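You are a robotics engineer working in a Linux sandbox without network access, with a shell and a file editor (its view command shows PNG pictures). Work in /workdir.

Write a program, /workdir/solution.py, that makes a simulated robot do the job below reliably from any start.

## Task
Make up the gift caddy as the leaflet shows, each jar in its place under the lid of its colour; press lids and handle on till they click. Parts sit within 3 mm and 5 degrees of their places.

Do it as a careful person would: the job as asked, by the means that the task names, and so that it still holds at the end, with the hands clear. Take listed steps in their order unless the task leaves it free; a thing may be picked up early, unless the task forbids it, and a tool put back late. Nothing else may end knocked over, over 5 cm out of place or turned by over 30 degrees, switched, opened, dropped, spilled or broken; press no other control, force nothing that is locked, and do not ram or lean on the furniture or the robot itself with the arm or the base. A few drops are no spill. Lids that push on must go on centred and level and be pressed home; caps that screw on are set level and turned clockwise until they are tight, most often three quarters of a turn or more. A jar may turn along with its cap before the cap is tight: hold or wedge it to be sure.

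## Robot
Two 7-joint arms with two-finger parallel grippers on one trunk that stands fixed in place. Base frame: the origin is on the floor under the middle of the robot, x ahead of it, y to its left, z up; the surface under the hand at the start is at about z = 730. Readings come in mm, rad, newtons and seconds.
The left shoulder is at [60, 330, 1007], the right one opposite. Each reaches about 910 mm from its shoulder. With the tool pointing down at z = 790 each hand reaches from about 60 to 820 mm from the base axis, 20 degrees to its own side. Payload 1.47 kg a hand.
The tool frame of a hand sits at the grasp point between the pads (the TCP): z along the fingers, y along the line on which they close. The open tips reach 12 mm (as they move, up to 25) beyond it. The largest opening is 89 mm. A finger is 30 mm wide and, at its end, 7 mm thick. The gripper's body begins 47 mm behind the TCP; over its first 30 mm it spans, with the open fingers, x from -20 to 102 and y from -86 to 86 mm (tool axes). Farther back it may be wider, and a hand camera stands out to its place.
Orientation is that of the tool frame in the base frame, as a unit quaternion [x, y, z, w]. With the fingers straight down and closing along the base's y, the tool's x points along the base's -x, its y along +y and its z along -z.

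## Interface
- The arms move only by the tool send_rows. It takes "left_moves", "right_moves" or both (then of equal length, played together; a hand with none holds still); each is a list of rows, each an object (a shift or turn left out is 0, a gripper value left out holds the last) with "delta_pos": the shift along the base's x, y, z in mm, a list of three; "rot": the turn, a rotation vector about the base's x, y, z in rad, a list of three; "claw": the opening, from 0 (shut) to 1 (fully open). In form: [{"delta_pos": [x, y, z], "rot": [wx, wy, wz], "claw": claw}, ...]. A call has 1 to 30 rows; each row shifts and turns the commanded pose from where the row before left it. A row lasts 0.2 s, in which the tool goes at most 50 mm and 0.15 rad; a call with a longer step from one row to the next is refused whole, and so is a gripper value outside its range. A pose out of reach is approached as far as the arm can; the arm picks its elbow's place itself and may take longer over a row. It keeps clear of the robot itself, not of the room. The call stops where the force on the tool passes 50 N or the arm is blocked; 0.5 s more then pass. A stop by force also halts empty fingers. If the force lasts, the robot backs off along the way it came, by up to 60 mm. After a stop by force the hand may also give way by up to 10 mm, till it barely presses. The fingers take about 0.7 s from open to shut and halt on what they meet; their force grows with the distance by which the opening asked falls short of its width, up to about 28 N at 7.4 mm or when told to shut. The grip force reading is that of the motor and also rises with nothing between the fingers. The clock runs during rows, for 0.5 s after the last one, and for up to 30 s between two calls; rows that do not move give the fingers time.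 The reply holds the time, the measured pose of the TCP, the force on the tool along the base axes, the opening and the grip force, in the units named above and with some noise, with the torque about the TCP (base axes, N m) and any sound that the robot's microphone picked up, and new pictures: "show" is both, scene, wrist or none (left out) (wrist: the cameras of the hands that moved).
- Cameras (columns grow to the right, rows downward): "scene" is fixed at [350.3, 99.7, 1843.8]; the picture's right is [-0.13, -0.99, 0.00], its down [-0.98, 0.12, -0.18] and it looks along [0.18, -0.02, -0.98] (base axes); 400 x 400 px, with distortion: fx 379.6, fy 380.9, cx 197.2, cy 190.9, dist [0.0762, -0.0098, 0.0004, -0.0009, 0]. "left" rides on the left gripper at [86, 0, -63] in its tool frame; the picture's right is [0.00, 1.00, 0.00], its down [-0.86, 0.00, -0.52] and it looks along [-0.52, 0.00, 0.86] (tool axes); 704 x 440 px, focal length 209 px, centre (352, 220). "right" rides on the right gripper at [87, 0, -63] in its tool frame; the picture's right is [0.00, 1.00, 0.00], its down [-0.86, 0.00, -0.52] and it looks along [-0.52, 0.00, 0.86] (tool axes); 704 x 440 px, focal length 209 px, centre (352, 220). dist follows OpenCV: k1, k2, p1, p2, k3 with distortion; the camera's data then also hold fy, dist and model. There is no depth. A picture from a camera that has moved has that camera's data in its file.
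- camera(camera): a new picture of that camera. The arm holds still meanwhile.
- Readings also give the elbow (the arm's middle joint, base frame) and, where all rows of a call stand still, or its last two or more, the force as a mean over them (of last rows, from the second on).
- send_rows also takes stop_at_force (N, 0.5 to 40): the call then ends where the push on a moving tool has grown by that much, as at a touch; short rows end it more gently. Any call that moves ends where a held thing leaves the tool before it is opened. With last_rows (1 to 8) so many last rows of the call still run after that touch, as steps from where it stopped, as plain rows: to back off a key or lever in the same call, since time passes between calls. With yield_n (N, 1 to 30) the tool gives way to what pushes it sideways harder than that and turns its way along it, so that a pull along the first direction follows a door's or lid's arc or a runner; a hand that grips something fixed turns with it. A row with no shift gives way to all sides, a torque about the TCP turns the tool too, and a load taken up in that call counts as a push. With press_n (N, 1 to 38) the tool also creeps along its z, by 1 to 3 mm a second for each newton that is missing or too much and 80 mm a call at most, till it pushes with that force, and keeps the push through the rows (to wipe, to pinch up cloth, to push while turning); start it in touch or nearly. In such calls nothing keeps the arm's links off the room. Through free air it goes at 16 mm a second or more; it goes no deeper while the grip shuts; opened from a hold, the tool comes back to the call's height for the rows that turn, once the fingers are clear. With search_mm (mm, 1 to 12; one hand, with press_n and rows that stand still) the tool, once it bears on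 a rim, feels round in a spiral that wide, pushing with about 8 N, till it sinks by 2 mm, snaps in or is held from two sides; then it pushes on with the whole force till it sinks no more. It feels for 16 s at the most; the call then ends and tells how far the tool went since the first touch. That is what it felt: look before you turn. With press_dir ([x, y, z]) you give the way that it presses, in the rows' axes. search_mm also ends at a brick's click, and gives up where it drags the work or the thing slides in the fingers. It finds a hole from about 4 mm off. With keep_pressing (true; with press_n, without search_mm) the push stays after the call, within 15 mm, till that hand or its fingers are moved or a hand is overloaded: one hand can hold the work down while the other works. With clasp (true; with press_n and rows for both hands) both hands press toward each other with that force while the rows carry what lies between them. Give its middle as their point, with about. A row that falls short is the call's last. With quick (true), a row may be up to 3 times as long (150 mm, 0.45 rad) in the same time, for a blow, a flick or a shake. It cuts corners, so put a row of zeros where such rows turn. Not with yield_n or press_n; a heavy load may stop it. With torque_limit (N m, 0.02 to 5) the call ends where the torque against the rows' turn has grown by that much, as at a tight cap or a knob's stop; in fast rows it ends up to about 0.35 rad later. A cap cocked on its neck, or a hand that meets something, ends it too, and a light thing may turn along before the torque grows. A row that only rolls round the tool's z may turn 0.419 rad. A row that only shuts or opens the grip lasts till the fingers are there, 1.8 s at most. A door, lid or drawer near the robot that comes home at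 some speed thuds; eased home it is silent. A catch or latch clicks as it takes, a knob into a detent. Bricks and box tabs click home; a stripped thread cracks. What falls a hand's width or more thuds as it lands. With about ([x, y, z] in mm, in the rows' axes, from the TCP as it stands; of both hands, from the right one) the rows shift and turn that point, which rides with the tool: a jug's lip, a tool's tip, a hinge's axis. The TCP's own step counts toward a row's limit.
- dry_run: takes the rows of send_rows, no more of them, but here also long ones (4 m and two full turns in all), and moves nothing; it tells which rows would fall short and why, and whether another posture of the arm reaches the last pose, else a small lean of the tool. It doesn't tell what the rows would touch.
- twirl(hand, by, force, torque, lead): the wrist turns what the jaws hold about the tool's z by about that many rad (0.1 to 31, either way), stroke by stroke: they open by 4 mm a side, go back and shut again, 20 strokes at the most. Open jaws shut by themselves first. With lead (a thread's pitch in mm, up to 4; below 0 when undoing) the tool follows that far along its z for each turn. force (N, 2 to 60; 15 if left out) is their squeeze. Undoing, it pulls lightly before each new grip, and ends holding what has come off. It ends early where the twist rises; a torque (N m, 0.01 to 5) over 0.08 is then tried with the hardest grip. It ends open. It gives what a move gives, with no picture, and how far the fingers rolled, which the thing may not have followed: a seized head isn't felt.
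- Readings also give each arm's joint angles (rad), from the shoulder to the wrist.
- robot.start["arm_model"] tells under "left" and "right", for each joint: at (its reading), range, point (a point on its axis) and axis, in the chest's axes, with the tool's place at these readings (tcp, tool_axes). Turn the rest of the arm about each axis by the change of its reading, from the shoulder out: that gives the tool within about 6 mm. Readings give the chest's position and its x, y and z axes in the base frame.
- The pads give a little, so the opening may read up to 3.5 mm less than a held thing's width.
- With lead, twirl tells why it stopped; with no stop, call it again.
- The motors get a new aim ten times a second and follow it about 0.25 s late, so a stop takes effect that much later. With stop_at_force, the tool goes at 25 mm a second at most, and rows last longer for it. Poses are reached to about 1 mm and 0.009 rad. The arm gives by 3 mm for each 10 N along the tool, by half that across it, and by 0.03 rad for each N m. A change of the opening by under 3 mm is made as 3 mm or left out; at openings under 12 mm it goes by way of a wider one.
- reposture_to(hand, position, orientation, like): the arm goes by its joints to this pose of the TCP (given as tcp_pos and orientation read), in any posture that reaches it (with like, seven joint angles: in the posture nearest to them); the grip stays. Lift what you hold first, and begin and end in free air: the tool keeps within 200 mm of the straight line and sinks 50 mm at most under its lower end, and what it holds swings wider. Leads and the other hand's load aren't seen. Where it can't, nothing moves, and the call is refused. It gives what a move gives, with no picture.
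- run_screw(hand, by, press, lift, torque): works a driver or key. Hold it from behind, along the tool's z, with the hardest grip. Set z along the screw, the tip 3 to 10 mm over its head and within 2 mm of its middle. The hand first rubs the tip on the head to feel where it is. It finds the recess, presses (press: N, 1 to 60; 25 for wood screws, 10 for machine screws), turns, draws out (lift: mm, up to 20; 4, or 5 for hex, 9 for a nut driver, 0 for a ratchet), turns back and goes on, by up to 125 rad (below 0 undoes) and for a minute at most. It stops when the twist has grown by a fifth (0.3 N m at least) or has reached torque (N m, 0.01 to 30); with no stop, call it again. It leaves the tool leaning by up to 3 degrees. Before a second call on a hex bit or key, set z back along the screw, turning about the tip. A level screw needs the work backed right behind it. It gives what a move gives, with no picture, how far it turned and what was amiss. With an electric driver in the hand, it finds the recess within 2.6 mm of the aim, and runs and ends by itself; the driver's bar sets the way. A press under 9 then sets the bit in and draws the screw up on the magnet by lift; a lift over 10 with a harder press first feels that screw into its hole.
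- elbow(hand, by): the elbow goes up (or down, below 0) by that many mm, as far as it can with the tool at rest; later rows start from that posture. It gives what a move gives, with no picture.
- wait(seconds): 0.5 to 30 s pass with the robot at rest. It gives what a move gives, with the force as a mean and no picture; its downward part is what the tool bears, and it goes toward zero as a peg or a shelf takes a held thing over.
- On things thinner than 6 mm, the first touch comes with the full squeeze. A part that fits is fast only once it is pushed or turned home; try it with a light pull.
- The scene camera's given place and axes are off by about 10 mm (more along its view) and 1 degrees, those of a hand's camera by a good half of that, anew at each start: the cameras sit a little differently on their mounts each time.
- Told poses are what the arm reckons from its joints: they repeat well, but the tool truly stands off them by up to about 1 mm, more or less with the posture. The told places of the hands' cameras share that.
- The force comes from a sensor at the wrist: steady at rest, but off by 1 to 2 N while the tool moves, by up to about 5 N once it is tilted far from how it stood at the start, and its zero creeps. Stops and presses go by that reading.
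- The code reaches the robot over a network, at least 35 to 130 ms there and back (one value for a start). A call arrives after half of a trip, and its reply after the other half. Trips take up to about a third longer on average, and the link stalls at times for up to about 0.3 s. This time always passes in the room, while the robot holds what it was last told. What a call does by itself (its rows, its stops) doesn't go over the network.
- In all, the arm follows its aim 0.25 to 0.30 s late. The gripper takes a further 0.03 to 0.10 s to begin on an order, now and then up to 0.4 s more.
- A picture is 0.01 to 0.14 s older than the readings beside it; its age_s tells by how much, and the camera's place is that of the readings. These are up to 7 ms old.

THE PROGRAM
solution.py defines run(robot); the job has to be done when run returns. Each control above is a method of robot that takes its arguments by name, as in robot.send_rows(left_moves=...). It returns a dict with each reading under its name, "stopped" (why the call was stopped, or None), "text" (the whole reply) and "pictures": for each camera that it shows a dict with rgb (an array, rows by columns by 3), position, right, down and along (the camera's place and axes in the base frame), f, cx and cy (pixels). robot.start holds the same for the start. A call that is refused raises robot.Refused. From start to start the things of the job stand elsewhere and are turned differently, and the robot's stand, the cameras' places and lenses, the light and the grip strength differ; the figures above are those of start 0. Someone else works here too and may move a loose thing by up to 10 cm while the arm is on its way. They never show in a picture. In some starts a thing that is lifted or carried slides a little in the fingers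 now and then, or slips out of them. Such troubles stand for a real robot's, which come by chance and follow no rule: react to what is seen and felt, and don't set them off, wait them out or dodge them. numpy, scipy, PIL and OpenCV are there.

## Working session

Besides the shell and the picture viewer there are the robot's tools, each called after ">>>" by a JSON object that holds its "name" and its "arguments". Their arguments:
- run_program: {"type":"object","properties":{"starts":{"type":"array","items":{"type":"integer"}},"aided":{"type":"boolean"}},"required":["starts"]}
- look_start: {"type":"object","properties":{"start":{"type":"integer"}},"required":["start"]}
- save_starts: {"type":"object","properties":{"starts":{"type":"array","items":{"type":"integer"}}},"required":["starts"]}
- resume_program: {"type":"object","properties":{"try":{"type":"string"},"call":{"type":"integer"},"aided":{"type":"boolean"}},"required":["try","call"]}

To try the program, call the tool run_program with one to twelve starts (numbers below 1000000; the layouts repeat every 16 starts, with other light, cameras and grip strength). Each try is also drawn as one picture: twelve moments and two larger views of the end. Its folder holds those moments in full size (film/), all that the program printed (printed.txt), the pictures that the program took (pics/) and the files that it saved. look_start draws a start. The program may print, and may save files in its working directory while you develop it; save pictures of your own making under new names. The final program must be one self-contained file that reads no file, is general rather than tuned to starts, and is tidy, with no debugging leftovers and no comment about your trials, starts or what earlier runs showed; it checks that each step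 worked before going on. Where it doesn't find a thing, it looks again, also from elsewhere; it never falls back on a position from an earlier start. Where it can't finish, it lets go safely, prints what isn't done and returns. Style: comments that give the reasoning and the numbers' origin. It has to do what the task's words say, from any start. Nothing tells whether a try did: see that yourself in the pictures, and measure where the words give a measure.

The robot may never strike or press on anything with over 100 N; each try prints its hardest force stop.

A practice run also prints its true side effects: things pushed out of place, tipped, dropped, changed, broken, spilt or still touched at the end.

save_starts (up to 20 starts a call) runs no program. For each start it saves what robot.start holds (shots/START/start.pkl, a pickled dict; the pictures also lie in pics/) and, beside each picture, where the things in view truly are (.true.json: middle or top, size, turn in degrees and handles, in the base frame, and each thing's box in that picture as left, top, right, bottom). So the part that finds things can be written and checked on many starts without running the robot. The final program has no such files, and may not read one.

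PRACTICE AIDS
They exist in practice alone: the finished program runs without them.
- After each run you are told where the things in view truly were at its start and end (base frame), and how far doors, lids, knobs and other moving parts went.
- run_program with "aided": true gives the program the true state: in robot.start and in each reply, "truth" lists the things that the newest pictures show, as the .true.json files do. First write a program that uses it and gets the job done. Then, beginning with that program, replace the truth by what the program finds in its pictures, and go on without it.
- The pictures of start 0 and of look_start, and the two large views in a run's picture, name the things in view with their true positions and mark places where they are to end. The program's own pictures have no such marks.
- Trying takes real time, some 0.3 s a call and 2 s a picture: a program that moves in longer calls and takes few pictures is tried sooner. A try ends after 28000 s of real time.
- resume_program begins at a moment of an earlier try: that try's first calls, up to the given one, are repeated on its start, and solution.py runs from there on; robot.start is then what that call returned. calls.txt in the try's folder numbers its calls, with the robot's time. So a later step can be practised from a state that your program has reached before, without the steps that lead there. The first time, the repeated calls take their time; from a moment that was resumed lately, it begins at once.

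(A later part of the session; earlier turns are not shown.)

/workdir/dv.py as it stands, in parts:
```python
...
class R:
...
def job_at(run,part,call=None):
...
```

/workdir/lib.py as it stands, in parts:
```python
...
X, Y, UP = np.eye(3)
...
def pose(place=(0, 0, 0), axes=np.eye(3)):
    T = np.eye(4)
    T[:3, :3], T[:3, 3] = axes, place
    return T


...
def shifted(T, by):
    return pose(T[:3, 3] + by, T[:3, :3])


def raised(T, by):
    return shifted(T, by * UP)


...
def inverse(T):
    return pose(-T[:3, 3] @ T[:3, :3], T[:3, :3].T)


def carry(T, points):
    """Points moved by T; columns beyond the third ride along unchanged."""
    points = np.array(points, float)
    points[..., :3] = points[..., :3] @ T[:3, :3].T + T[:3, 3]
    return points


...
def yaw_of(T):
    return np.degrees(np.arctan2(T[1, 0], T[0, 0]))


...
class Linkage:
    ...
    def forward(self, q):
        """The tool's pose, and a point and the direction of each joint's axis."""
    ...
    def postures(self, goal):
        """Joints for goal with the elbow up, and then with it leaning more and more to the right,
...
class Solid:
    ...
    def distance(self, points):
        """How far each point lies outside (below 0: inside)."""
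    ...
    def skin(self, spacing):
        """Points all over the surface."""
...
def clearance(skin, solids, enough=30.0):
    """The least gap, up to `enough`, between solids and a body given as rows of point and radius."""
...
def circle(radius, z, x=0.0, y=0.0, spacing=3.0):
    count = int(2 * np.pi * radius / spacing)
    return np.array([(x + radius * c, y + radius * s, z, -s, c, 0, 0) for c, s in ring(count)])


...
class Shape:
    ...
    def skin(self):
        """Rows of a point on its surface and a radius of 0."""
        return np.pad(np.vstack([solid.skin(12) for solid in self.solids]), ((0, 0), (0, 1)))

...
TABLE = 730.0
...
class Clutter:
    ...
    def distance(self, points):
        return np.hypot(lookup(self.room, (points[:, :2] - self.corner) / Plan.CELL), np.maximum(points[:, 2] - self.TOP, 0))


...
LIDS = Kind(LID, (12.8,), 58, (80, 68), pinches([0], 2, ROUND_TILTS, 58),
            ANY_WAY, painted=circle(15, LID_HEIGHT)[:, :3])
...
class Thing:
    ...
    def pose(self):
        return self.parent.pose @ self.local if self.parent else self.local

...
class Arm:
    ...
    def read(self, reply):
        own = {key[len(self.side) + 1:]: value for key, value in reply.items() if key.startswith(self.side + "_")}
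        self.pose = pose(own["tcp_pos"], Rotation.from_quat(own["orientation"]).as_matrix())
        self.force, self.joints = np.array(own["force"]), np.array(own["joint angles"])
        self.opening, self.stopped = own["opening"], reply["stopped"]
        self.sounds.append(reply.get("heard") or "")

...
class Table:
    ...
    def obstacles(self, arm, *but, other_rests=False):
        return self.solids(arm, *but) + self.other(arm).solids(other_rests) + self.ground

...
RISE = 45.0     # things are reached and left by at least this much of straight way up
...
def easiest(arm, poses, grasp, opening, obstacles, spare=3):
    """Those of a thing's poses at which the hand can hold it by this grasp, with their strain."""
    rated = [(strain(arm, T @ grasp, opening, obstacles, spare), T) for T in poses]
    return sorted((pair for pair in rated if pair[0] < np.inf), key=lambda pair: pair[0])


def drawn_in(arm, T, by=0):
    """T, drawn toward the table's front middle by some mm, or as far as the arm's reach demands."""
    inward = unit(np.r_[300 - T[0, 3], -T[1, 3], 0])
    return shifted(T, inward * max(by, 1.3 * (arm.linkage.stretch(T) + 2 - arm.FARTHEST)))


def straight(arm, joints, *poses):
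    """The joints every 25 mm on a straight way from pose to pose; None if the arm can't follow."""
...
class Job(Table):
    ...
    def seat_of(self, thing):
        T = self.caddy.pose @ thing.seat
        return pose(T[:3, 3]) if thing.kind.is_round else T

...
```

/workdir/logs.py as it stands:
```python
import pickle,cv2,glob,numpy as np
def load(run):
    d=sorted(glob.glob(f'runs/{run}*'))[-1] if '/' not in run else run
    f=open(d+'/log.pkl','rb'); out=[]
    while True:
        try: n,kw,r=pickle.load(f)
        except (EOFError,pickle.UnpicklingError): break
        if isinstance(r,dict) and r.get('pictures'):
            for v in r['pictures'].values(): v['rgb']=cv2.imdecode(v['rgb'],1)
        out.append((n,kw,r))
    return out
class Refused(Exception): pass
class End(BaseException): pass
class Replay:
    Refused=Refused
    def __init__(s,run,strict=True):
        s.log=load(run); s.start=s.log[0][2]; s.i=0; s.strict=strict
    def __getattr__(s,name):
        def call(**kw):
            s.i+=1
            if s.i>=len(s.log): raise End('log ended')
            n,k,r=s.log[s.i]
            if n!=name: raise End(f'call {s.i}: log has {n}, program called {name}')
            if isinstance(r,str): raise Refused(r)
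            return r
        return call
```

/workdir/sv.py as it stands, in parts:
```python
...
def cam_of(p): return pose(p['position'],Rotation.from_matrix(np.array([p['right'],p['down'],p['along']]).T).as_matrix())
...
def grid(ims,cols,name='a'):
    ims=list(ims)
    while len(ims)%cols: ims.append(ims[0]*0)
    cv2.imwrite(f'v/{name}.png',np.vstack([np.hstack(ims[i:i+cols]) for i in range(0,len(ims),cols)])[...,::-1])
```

View /workdir/runs/017_start14/film.png

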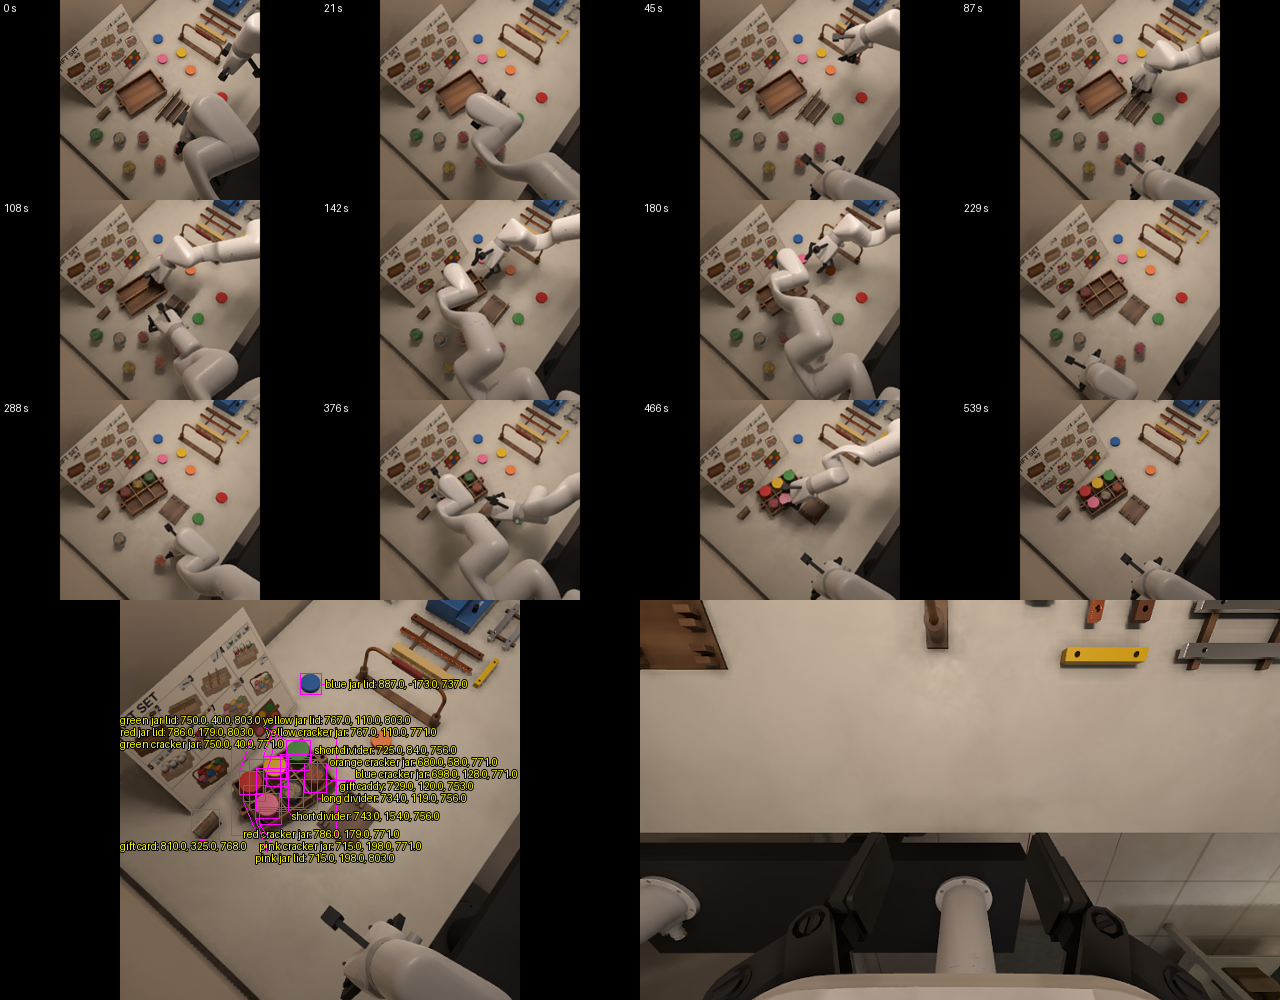

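```bash
cd /workdir && cat > t_tmp.py <<'E'
from dv import *
J,L=job_at('017_start14',13,252); arm=J.arms[1]
def links(arm,q):
    T,p,a=arm.linkage.forward(q); w=p[5]; f=a[4]*np.sign(a[4]@(w-p[3]))
    back=T[:3,3]-arm.linkage.wrist_back*T[:3,2]
    chain=[(*p[1],62),(*p[3],58),(*(p[3]+78*a[3]),58),(*(w-240*f),50),(*(w-165*f),44),(*(w-65*a[5]),46),(*w,46),(*back,46),(*(T[:3,3]-170*T[:3,2]),46)]
    chain=np.array(chain)
    return np.vstack([np.linspace(u,v,int(np.linalg.norm((v-u)[:3])/30)+2)[:-1] for u,v in zip(chain,chain[1:])])
for i in (250,251,252,267,271,275):
    arm.read(L[i][2]); ob=J.obstacles(arm); ln=links(arm,arm.joints)
    d=np.array([s.distance(ln[:,:3]) for s in ob])-ln[:,3]; k,j=np.unravel_index(np.argmin(d),d.shape)
    print(i,j,len(ln),ln[j],'gap',d[k,j].round(1),ob[k].T[:3,3])
ims=[]
for s in (0,3,5,9):
    r=logs.load(f'01{7 if s!=5 else 6}_start{s}')[0][2]; p=r['pictures']['scene']; R_=R(); R_.start=r; J=Job(R_)
    cam=cam_of(p); im=cv2.resize(p['rgb'],None,fx=2,fy=2,interpolation=cv2.INTER_CUBIC)
    for a in J.arms:
        ln=links(a,a.joints); loc=carry(inverse(cam),ln[:,:3]); m=np.zeros(im.shape[:2],np.uint8)
        for (x,y,z),rad in zip(loc,ln[:,3]):
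            r2=(x*x+y*y)/z/z; k=1+p['dist'][0]*r2+p['dist'][1]*r2*r2
            cv2.circle(m,(int(2*(p['cx']+p['f']*x/z*k)),int(2*(p['cy']+p['f']*y/z*k))),int(2*p['f']*rad/z*k),1,-1)
        cv2.drawContours(im,cv2.findContours(m,cv2.RETR_LIST,cv2.CHAIN_APPROX_NONE)[0],-1,(0,255,255),1)
    ims.append(im)
grid(ims[:2],2)
E
python t_tmp.py | cut -c1-200
```

```text
250 31 37 [ 669.7 -261.3  944.4   46. ] gap 24.4 [ 660.  -289.8  869.5]
251 31 37 [ 673.2 -262.6  907.9   46. ] gap -9.6 [ 660.  -289.8  869.5]
252 31 37 [ 674.  -265.   911.2   46. ] gap -7.9 [ 660.  -289.8  869.5]
267 28 37 [ 661.9 -279.5  909.6   46. ] gap -13.5 [ 660.  -289.8  869.5]
271 28 37 [ 662.7 -279.3  910.    46. ] gap -13.0 [ 660.  -289.8  869.5]
275 28 37 [ 663.6 -279.1  909.7   46. ] gap -13.4 [ 660.  -289.8  869.5]
```

View /workdir/v/a.png

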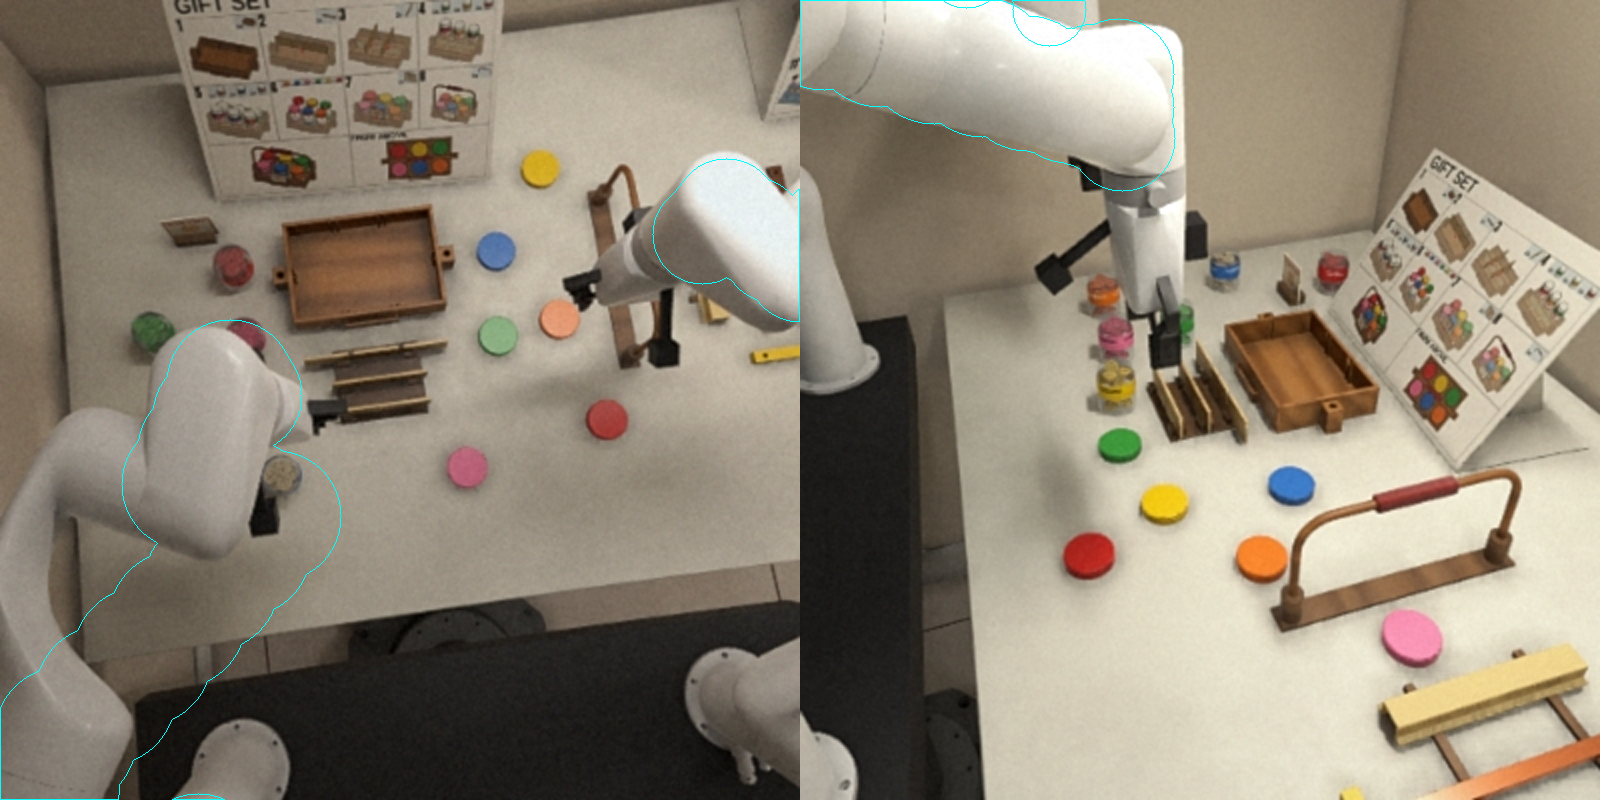

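```bash
cd /workdir && cat > t_tmp.py <<'E'
from dv import *
def links(arm,q):
    T,p,a=arm.linkage.forward(q); w=p[5]; f=a[4]*np.sign(a[4]@(w-p[3]))
    back=T[:3,3]-arm.linkage.wrist_back*T[:3,2]
    chain=[(*p[1],62),(*p[3],58),(*(p[3]+78*arm.sign*a[3]),55),(*(w-240*f),48),(*(w-165*f),42),(*(w+62*arm.sign*a[5]),42),(*w,44),(*back,44),(*(T[:3,3]-170*T[:3,2]),44)]
    chain=np.array(chain)
    return np.vstack([np.linspace(u,v,int(np.linalg.norm((v-u)[:3])/20)+2)[:-1] for u,v in zip(chain,chain[1:])])
import json
ims=[]
for s,frame in ((0,None),(14,'03_87s'),(14,'05_142s'),(14,'09_376s')):
    L=logs.load(f'017_start{s}'); r=L[0][2]; p=r['pictures']['scene']; R_=R(); R_.start=r; J=Job(R_); rgb=p['rgb']
    if s==0: [print(a.linkage.forward(a.rest_joints)[2][[3,4,5]].round(1).tolist()) for a in J.arms]
    if frame:
        t=int(frame[3:-1]); i=min(range(len(L)),key=lambda i:abs(L[i][2]['t']-t)); [a.read(L[i][2]) for a in J.arms]
        rgb=cv2.imread(f'runs/017_start{s}/film/{frame}.png')[...,::-1]; print(rgb.shape,p['rgb'].shape,L[i][2]['t'])
    cam=cam_of(p); k0=500/rgb.shape[0]; im=cv2.resize(rgb,None,fx=k0,fy=k0,interpolation=cv2.INTER_CUBIC); k0=500/p['rgb'].shape[0]
    for a in J.arms:
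        ln=links(a,a.joints); loc=carry(inverse(cam),ln[:,:3]); m=np.zeros(im.shape[:2],np.uint8)
        for (x,y,z),rad in zip(loc,ln[:,3]):
            r2=(x*x+y*y)/z/z; k=1+p['dist'][0]*r2+p['dist'][1]*r2*r2
            cv2.circle(m,(int(k0*(p['cx']+p['f']*x/z*k)),int(k0*(p['cy']+p['f']*y/z*k))),int(k0*p['f']*rad/z*k),1,-1)
        cv2.drawContours(im,cv2.findContours(m,cv2.RETR_LIST,cv2.CHAIN_APPROX_NONE)[0],-1,(0,255,255),1)
    ims.append(im[:,:500])
grid(ims,2)
E
python t_tmp.py | cut -c1-200
```

```text
[[-0.0, 1.0, 0.1], [-0.9, -0.1, 0.3], [-0.1, 1.0, -0.0]]
[[-0.0, 1.0, 0.0], [0.9, 0.0, -0.3], [-0.0, 1.0, -0.0]]Traceback (most recent call last):
  File "/workdir/t_tmp.py", line 14, in <module>
    t=int(frame[3:-1]); i=min(range(len(L)),key=lambda i:abs(L[i][2]['t']-t)); [a.read(L[i][2]) for a in J.arms]
                          ~~~^^^^^^^^^^^^^^^^^^^^^^^^^^^^^^^^^^^^^^^^^^^^^^^^
  File "/workdir/t_tmp.py", line 14, in <lambda>
    t=int(frame[3:-1]); i=min(range(len(L)),key=lambda i:abs(L[i][2]['t']-t)); [a.read(L[i][2]) for a in J.arms]
                                                             ~~~~~~~^^^^^
KeyError: 't'
```

View /workdir/v/a.png

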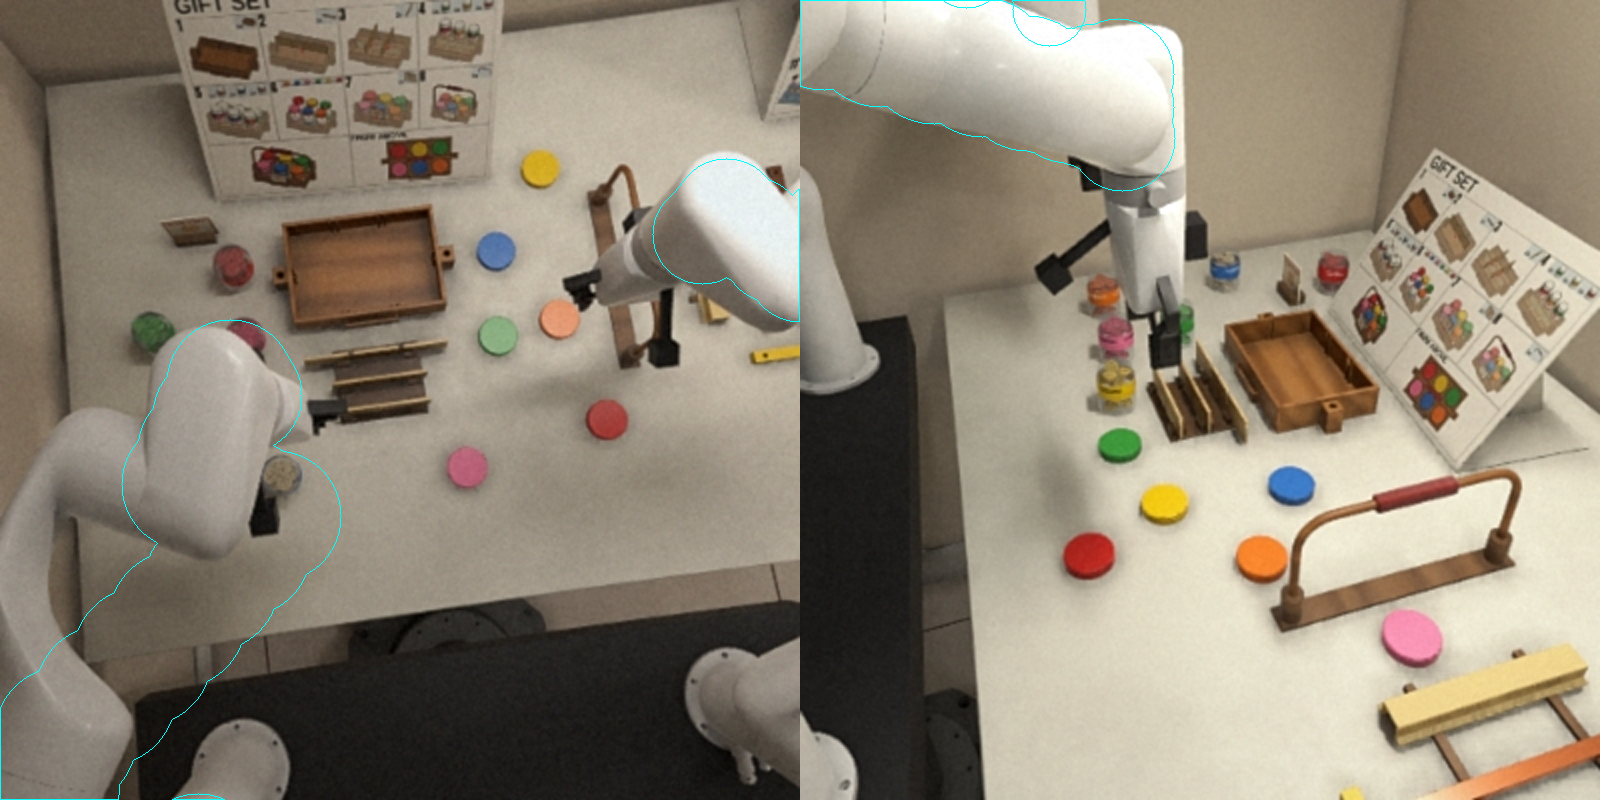

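```bash
cd /workdir && sed -i "s/abs(L\[i\]\[2\]\['t'\]-t)/abs(L[i][2].get('t',0)-t)/" t_tmp.py && python t_tmp.py | cut -c1-200 && echo ok
```

```text
[[-0.0, 1.0, 0.1], [-0.9, -0.1, 0.3], [-0.1, 1.0, -0.0]]
[[-0.0, 1.0, 0.0], [0.9, 0.0, -0.3], [-0.0, 1.0, -0.0]]
(400, 640, 3) (400, 400, 3) 86.8
(400, 640, 3) (400, 400, 3) 141.7
(400, 640, 3) (400, 400, 3) 376.3
ok
```

View /workdir/v/a.png

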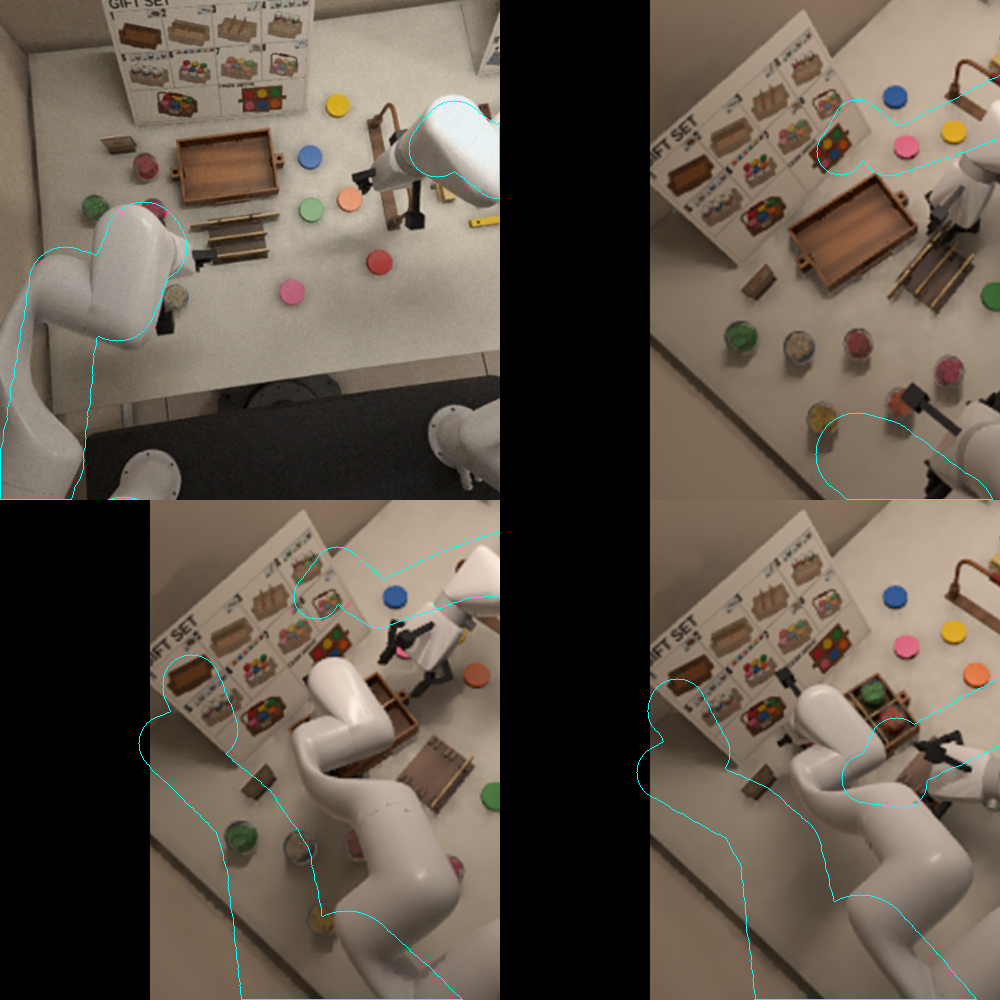

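```bash
cd /workdir && sed -i "s/\.png')\[\.\.\.,::-1\];/.png')[:,120:520,::-1];/; s/grid(ims,2)/grid(ims[1:],3)/; s/500/400/g" t_tmp.py && python t_tmp.py >/dev/null && echo ok
```

```text
ok
```

View /workdir/v/a.png

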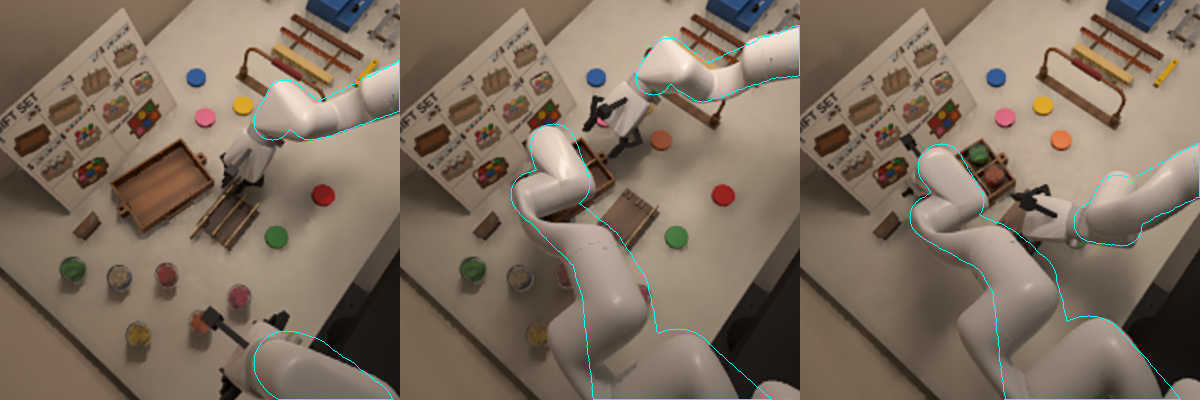

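```bash
cd /workdir && cat > t_tmp.py <<'E'
from dv import *
J,L=job_at('017_start12',10,191); arm=J.arms[1]; lid=J.lids[1]
g=LIDS.grasps[7]; lid.parent,lid.local,arm.load=arm,inverse(g),lid
print(arm.joints,arm.pose[:3,3],lid.pose[:3,3],arm.opening)
ob=J.obstacles(arm); goal=J.seat_of(lid)
puts=easiest(arm,[goal@t for t in LIDS.turns],g,68,ob,spare=0); print([(round(c,1),round(yaw_of(T))) for c,T in puts])
print('room',clearance(arm.links(arm.joints),ob),'gap',clearance(carry(arm.pose,arm.skin()),ob))
for c,T in puts[:2]:
    above=drawn_in(arm,shifted(T,(TABLE+92-T[2,3])*UP-60*T[:3,0])@g)
    for rise in (0,50,100,165):
        level=min(arm.pose[2,3],above[2,3])+rise
        up,down=([raised(T,min(RISE,h)),drawn_in(arm,raised(T,h),0)] for T in (arm.pose,above) for h in [max(0,level-T[2,3])])
        w=straight(arm,arm.joints,arm.pose,*up,down[1],down[0],above)
        print(rise,[round(clearance(carry(T,arm.skin()),ob)) for T in (up[1],down[1])], w and (min(clearance(arm.links(q),ob) for q in w),[round(clearance(carry(arm.linkage.forward(q)[0],arm.skin()),ob)) for q in w]))
E
python t_tmp.py | cut -c1-200
```

```text
[ 0.5  1.  -0.4  1.3 -2.2 -0.4  2.4] [ 728.4 -135.8  758.2] [ 735.9 -134.1  730.1] 57.5
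[(np.float64(7.2), 30), (np.float64(7.3), 45), (np.float64(9.8), 15), (np.float64(11.6), 60), (np.float64(11.7), 0)]
room 30.0 gap -0.14349530736819816
0 [0, 16] None
50 [30, 16] None
100 [30, 24] None
165 [30, 30] None
0 [0, 16] None
50 [30, 16] None
100 [30, 24] None
165 [30, 30] None
```

```bash
cd /workdir && cat >> t_tmp.py <<'E'
print()
for i in range(186,192): print(i,L[i][0],L[i][2]['right_joint angles'],L[i][1].get('like') and np.round(L[i][1]['like'],2))
q=arm.joints; lim=arm.linkage.limits.copy(); arm.linkage.limits=lim*3+[-5,5]
w=straight(arm,q,arm.pose,*up,down[1],down[0],above); print(np.array(w)[::2])
for T in (arm.pose,above): print(next(arm.linkage.postures(T)))
E
python t_tmp.py | tail -n +12| cut -c1-200
```

```text
186 reposture_to [0.834, 0.579, -0.07, 1.892, -2.398, 0.501, 2.688] [ 0.  -0.8 -0.   2.7 -0.   1.1  0. ]
187 send_rows [0.834, 0.579, -0.07, 1.892, -2.398, 0.501, 2.688] None
188 send_rows [0.506, 0.96, -0.524, 1.229, -2.208, -0.475, 2.485] None
189 send_rows [0.506, 0.96, -0.524, 1.23, -2.21, -0.475, 2.485] None
190 send_rows [0.459, 1.004, -0.435, 1.267, -2.166, -0.374, 2.389] None
191 send_rows [0.461, 1.002, -0.436, 1.267, -2.166, -0.374, 2.389] NoneTraceback (most recent call last):
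  File "/workdir/t_tmp.py", line 18, in <module>
    w=straight(arm,q,arm.pose,*up,down[1],down[0],above); print(np.array(w)[::2])
                                                                ~~~~~~~~~~~^^^^^
IndexError: too many indices for array: array is 0-dimensional, but 1 were indexed
```

```bash
cd /workdir && sed -n 8,52p runs/017_start6/dbg.txt | cut -c1-130; for s in 0 2 3 4 9 10 11 12 13 14 15; do echo -n "$s: "; grep "in hand" runs/017_start$s/dbg.txt | awk '{printf "%s/%s/%s/%s ", $5,$6,$7,$8}' | sed 's/0\././g'; echo; done
```

```text
 36    84   fit long divider: 0.85 [ 0.1  0.2  0. ] [ 0.   0.  -0.5]  ERR [ 0.1  0.5  0. ]
 38    88   gripped 4.0 [-0.3 -0.   0.5] [ 0.  -0.1  0. ]
 41    92   in hand 0.82 -0.5 0.6 1.1  ERR [-0.5  0.2  0.1]
 43    96   fit long divider: 0.83 [-0.1 -0.4  0.2] [ 0.3 -0.1  0. ]  ERR [-0.6 -0.4 -0.7]
 43    96   fit caddy: 0.83 [-0.2  0.2  0. ] [ 0.   0.  -0.1]  ERR [-0.   0.4  0. ]
 45   100   entered True [  2.7   0.6  38.2] [ 0.  0.  0.]
 46   101   flush [-1.1  0.  39. ] [ 0.1  1.6  0.2] False
 47   104   level [-1.  -0.6 33.4] [-0.1  0.   0.1] False
 48   107   lowered [ 1.1 -0.5 -0.5] [-0.6 -1.1  2.7] False
 52   111   fit caddy: 0.76 [ 0.1 -2.5  0. ] [ 0.  0.  0.]  ERR [ 0.1 -0.   0. ]
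 52   111   fit long divider: 0.55 [ 0.1  0.3  0.1] [-0.  0. -0.]  ERR [-0.9 -0.5  0.1]
 52   111 first short divider: left cost 8.9 tilt 12 x -27 yaw -90 -> -11
 58   122   fit first short divider: 0.89 [ 0.1 -0.3  0. ] [ 0.   0.  -0.2]  ERR [ 0.1 -0.1  0. ]
 60   126   gripped 4.0 [ 0.3  0.   0.2] [-0.1 -0.2 -0.2]
 63   132   in hand 0.88 0.8 1.8 1.1  ERR [ 0.2 -0.1 -0.4]
 66   138   fit first short divider: 0.88 [-0.2  0.   0.1] [ 0.1  0.3 -0. ]  ERR [ 0.1 -0.  -0.3]
 66   138   fit caddy: 0.87 [-0.1 -0.1  0. ] [ 0.   0.   0.1]  ERR [ 0.  -0.1  0. ]
 68   142   entered True [  2.5   0.7  38.2] [-0.2 -0.1 -0.1]
 69   144   flush [-1.4 -0.5 39.4] [ 2.1 -0.8  0.8] False
 70   148   level [-0.5 -0.3 32.9] [ 0.   0.  -0.1] False
 71   150   lowered [-0.3  0.3 16.5] [-0.5  0.5  0. ] True
 71   150 TROUBLE the first short divider doesn't go into its slot
 74   154   in hand 0.86 1.0 2.1 1.1  ERR [-0.2 -0.   0.1]
 76   156   fit first short divider: 0.89 [ 0.  -0.  -0.3] [-0.  -0.1  0. ]  ERR [-0.2 -0.  -0.2]
 76   156   fit caddy: 0.82 [-1.9  0.3  0. ] [ 0.   0.   0.3]  ERR [ 0.1  0.2  0. ]
 78   160   entered True [  2.5   0.1  38.9] [ 0.  -0.1  0. ]
 79   161   flush [-1.6 -0.2 39.5] [ 2.5 -0.8  1.1] False
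 80   165   level [-0.9 -0.1 32.4] [ 0.   0.1 -0.1] False
 81   168   lowered [ 0.   0.1 -0.1] [-2.   1.   3.9] False
 85   172   fit caddy: 0.85 [-1.8  0.3  0. ] [ 0.   0.   0.5]  ERR [ 0.3  0.4  0. ]
 85   172   fit first short divider: 0.87 [-2.   0.4 -0. ] [ 0.1  0.5  0. ]  ERR [-3.1  0.4 -0. ]
 85   172 second short divider: left cost 9.1 tilt 12 x -27 yaw -90 -> -10
 89   180   fit second short divider: 0.87 [ 0.2 -0.   0. ] [ 0.   0.  -0.3]  ERR [ 0.1  0.3  0. ]
 91   184   gripped 4.0 [-0.2 -0.   0.6] [-0.2  0.   0.3]
 94   191   in hand 0.89 0.4 1.9 0.9  ERR [ 0.1  0.2 -0.5]
 96   195   fit second short divider: 0.88 [-0.3  0.1  0.2] [ 0.1  0.5 -0. ]  ERR [-0.1  0.2 -0.2]
 96   195   fit caddy: 0.90 [ 0.   0.1  0. ] [ 0.  0.  0.]  ERR [ 0.3  0.5  0. ]
 98   200   entered True [  2.4   0.1  37.8] [ 0.1  0.1  0.1]
 99   201   flush [-1.8 -0.2 39.8] [ 2.7 -0.2  0.8] False
100   204   level [-1.3  1.  32.6] [-0.1  0.1  0. ] False
101   208   lowered [ 0.1 -0.4  0.1] [-1.   0.1  3. ] False
105   212   fit caddy: 0.86 [-1.3 -0.3  0. ] [ 0.   0.  -0.2]  ERR [ 0.1  0.2  0. ]
105   212   fit second short divider: 0.85 [-1.9  0.3  0.2] [-0.  -0.2  0. ]  ERR [-2.5  0.5  0.2]
105   212 red jar: left cost 8.8 tilt 22 x -2 yaw 0 -> -15
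110   221   fit red jar: 0.56 [ 0.1  0.4  0. ] [ 0.  0.  0.]  ERR [-0.6 -0.3  0. ]
0: .64/1.4/2.6/4.4 .7/-.0/.7/1.5 .67/-1.0/1.2/1.2 .61/-.7/.5/.5 .65/.4/.8/1.5 .62/-.5/.7/.0 .58/-.5/.1/.9 .49/-.2/.7/2.2 .49/-.0/.0/1.3 .87/-1.7/.3/.6 .73/-1.2/.9/2.0 .86/-2.5/.4/.6 .84/-2.1/.8/.3 .8/-.7/.7/.5 .86/-1.0/.6/.6 .3/-1.6/3.5/2.2 .82/-1.8/.0/.0 
2: .91/.5/.6/.8 .96/.6/.7/.1 .98/-1.4/1.1/.3 .53/-.5/.2/.8 .64/-.1/.0/1.1 .54/-.5/.1/.1 .58/-1.0/.2/.9 .55/-.5/.4/1.8 .49/-.0/.0/.4 .84/-2.2/.6/.5 .71/-1.4/2.5/7.3 .78/-.4/.2/.1 .7/-.6/.6/.3 .87/.5/.6/1.0 .75/-.3/.3/.2 .74/1.6/2.0/.2 .8/.2/.2/.5 
3: .73/-2.2/.1/.4 .71/.6/.9/.2 .94/.1/.3/.8 .77/-1.6/.3/3.6 .54/-.5/.1/.8 .6/-.4/.0/.5 .61/-.9/.3/.9 .59/-.7/.3/1.3 .47/-.5/.1/.4 .75/-1.2/.2/.1 .68/-.8/1.2/6.5 .51/-.1/.8/5.2 .88/-2.0/1.0/.1 .85/-2.9/.6/.7 .73/-1.9/.1/.2 .19/1.9/2.6/1.8 .64/-.4/.1/.4 
4: .74/.4/.7/1.8 .76/.0/.5/1.0 .58/-2.3/2.3/.7 .54/.2/.1/.9 .53/.2/1.6/2.5 .66/-.3/.0/.3 .64/-.5/.2/1.0 .51/.0/.0/.3 .51/-.4/.2/.3 .78/-1.5/.2/.7 .71/-.6/1.3/1.4 .76/3.2/1.2/.3 .86/-2.5/.5/.2 .85/-1.1/.4/.1 .73/-1.1/.7/.6 .56/-1.4/1.0/4.2 .79/-.8/.2/.9 
9: .62/-.5/1.4/1.5 .76/.7/.1/1.2 .55/4.1/8.4/4.3 .59/.4/.6/1.6 .59/-.2/.1/.0 .64/.2/.1/.1 .63/-.3/.1/1.3 .57/-.0/.4/1.6 .52/.6/1.0/.4 .79/-1.6/.3/.4 .82/-1.3/.3/.3 .86/-1.1/.5/.5 .89/-2.0/.7/.2 .89/-1.7/.5/.4 .88/-1.4/1.6/.2 .7/-3.6/3.5/3.2 .8/-.1/.0/.7 
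10: .76/-.6/1.5/1.9 .8/-.3/.9/.9 .87/.9/2.0/1.4 .65/-.9/.3/1.2 .72/-.0/.2/.3 .74/-.3/.1/.0 .53/-.4/.1/2.1 .47/.4/.0/1.4 .47/-.1/.0/.8 .84/-2.1/.6/.5 .7/.0/.4/.1 .89/3.3/1.0/.4 .8/-2.3/.6/.6 .85/-2.1/.7/.3 .86/-1.4/.5/.1 .53/-3.6/1.4/.5 .79/1.0/.2/1.4 .61/.9/.7/1.3 
11: .67/.8/1.0/.2 .82/.7/.8/.3 .85/1.0/.3/.0 .49/3.1/2.9/.8 .58/.7/.2/.2 .66/3.0/.4/.6 .59/.8/.2/1.0 .58/.7/.2/1.0 .57/.6/.2/.8 .8/1.1/1.0/3.4 .77/-1.3/.3/.6 .64/-1.0/.3/1.8 .85/-1.2/.4/.5 .79/-.2/1.4/3.6 .67/.2/.1/1.1 .42/-2.5/5.5/2.3 
12: .94/.1/.5/.3 .78/-.3/.2/.9 .77/-.4/.0/.6 .61/-1.9/.1/2.0 .73/-.9/.0/1.5 .63/-1.7/.6/3.4 .63/-.9/.0/.1 .58/.1/.6/1.7 .53/-.9/.1/1.5 .79/-2.1/.8/4.3 
13: .58/2.1/.9/3.9 .63/.3/1.7/4.0 .6/-.5/3.0/4.0 .55/-2.1/.1/.5 .67/-1.2/.1/.9 .77/-2.5/.1/3.3 .63/-1.2/.7/.5 .62/-1.7/.2/.9 .46/-1.1/.1/.7 .82/-3.3/1.1/1.4 .46/.6/.8/.2 .86/-3.4/.9/.7 .83/-3.0/1.0/.0 .86/-3.2/1.3/.2 .89/-3.3/1.0/.5 .33/-2.3/2.5/2.1 .59/-2.4/.4/1.7 
14: .75/-2.3/3.3/1.7 .91/1.1/.0/.7 .83/-1.0/1.2/1.9 .51/-.3/.1/1.7 .69/-.6/.4/.1 .67/.9/1.7/8.6 .57/-1.1/.6/.6 .56/.1/.1/1.0 .6/.4/.1/1.3 .75/-1.8/1.6/4.7 .59/-1.6/.3/.0 .87/-1.6/.9/.2 .76/-1.8/.6/.0 
15: .82/-.8/.4/.1 .89/-.2/.8/.1 .86/-.2/.1/.2 .57/.6/.6/1.6 .59/.3/1.3/7.6 .65/-.2/.0/.1 .63/-.3/.1/1.3 .58/-.3/.1/.8 .54/-.5/.2/1.4 .87/-1.3/.2/1.0 
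```

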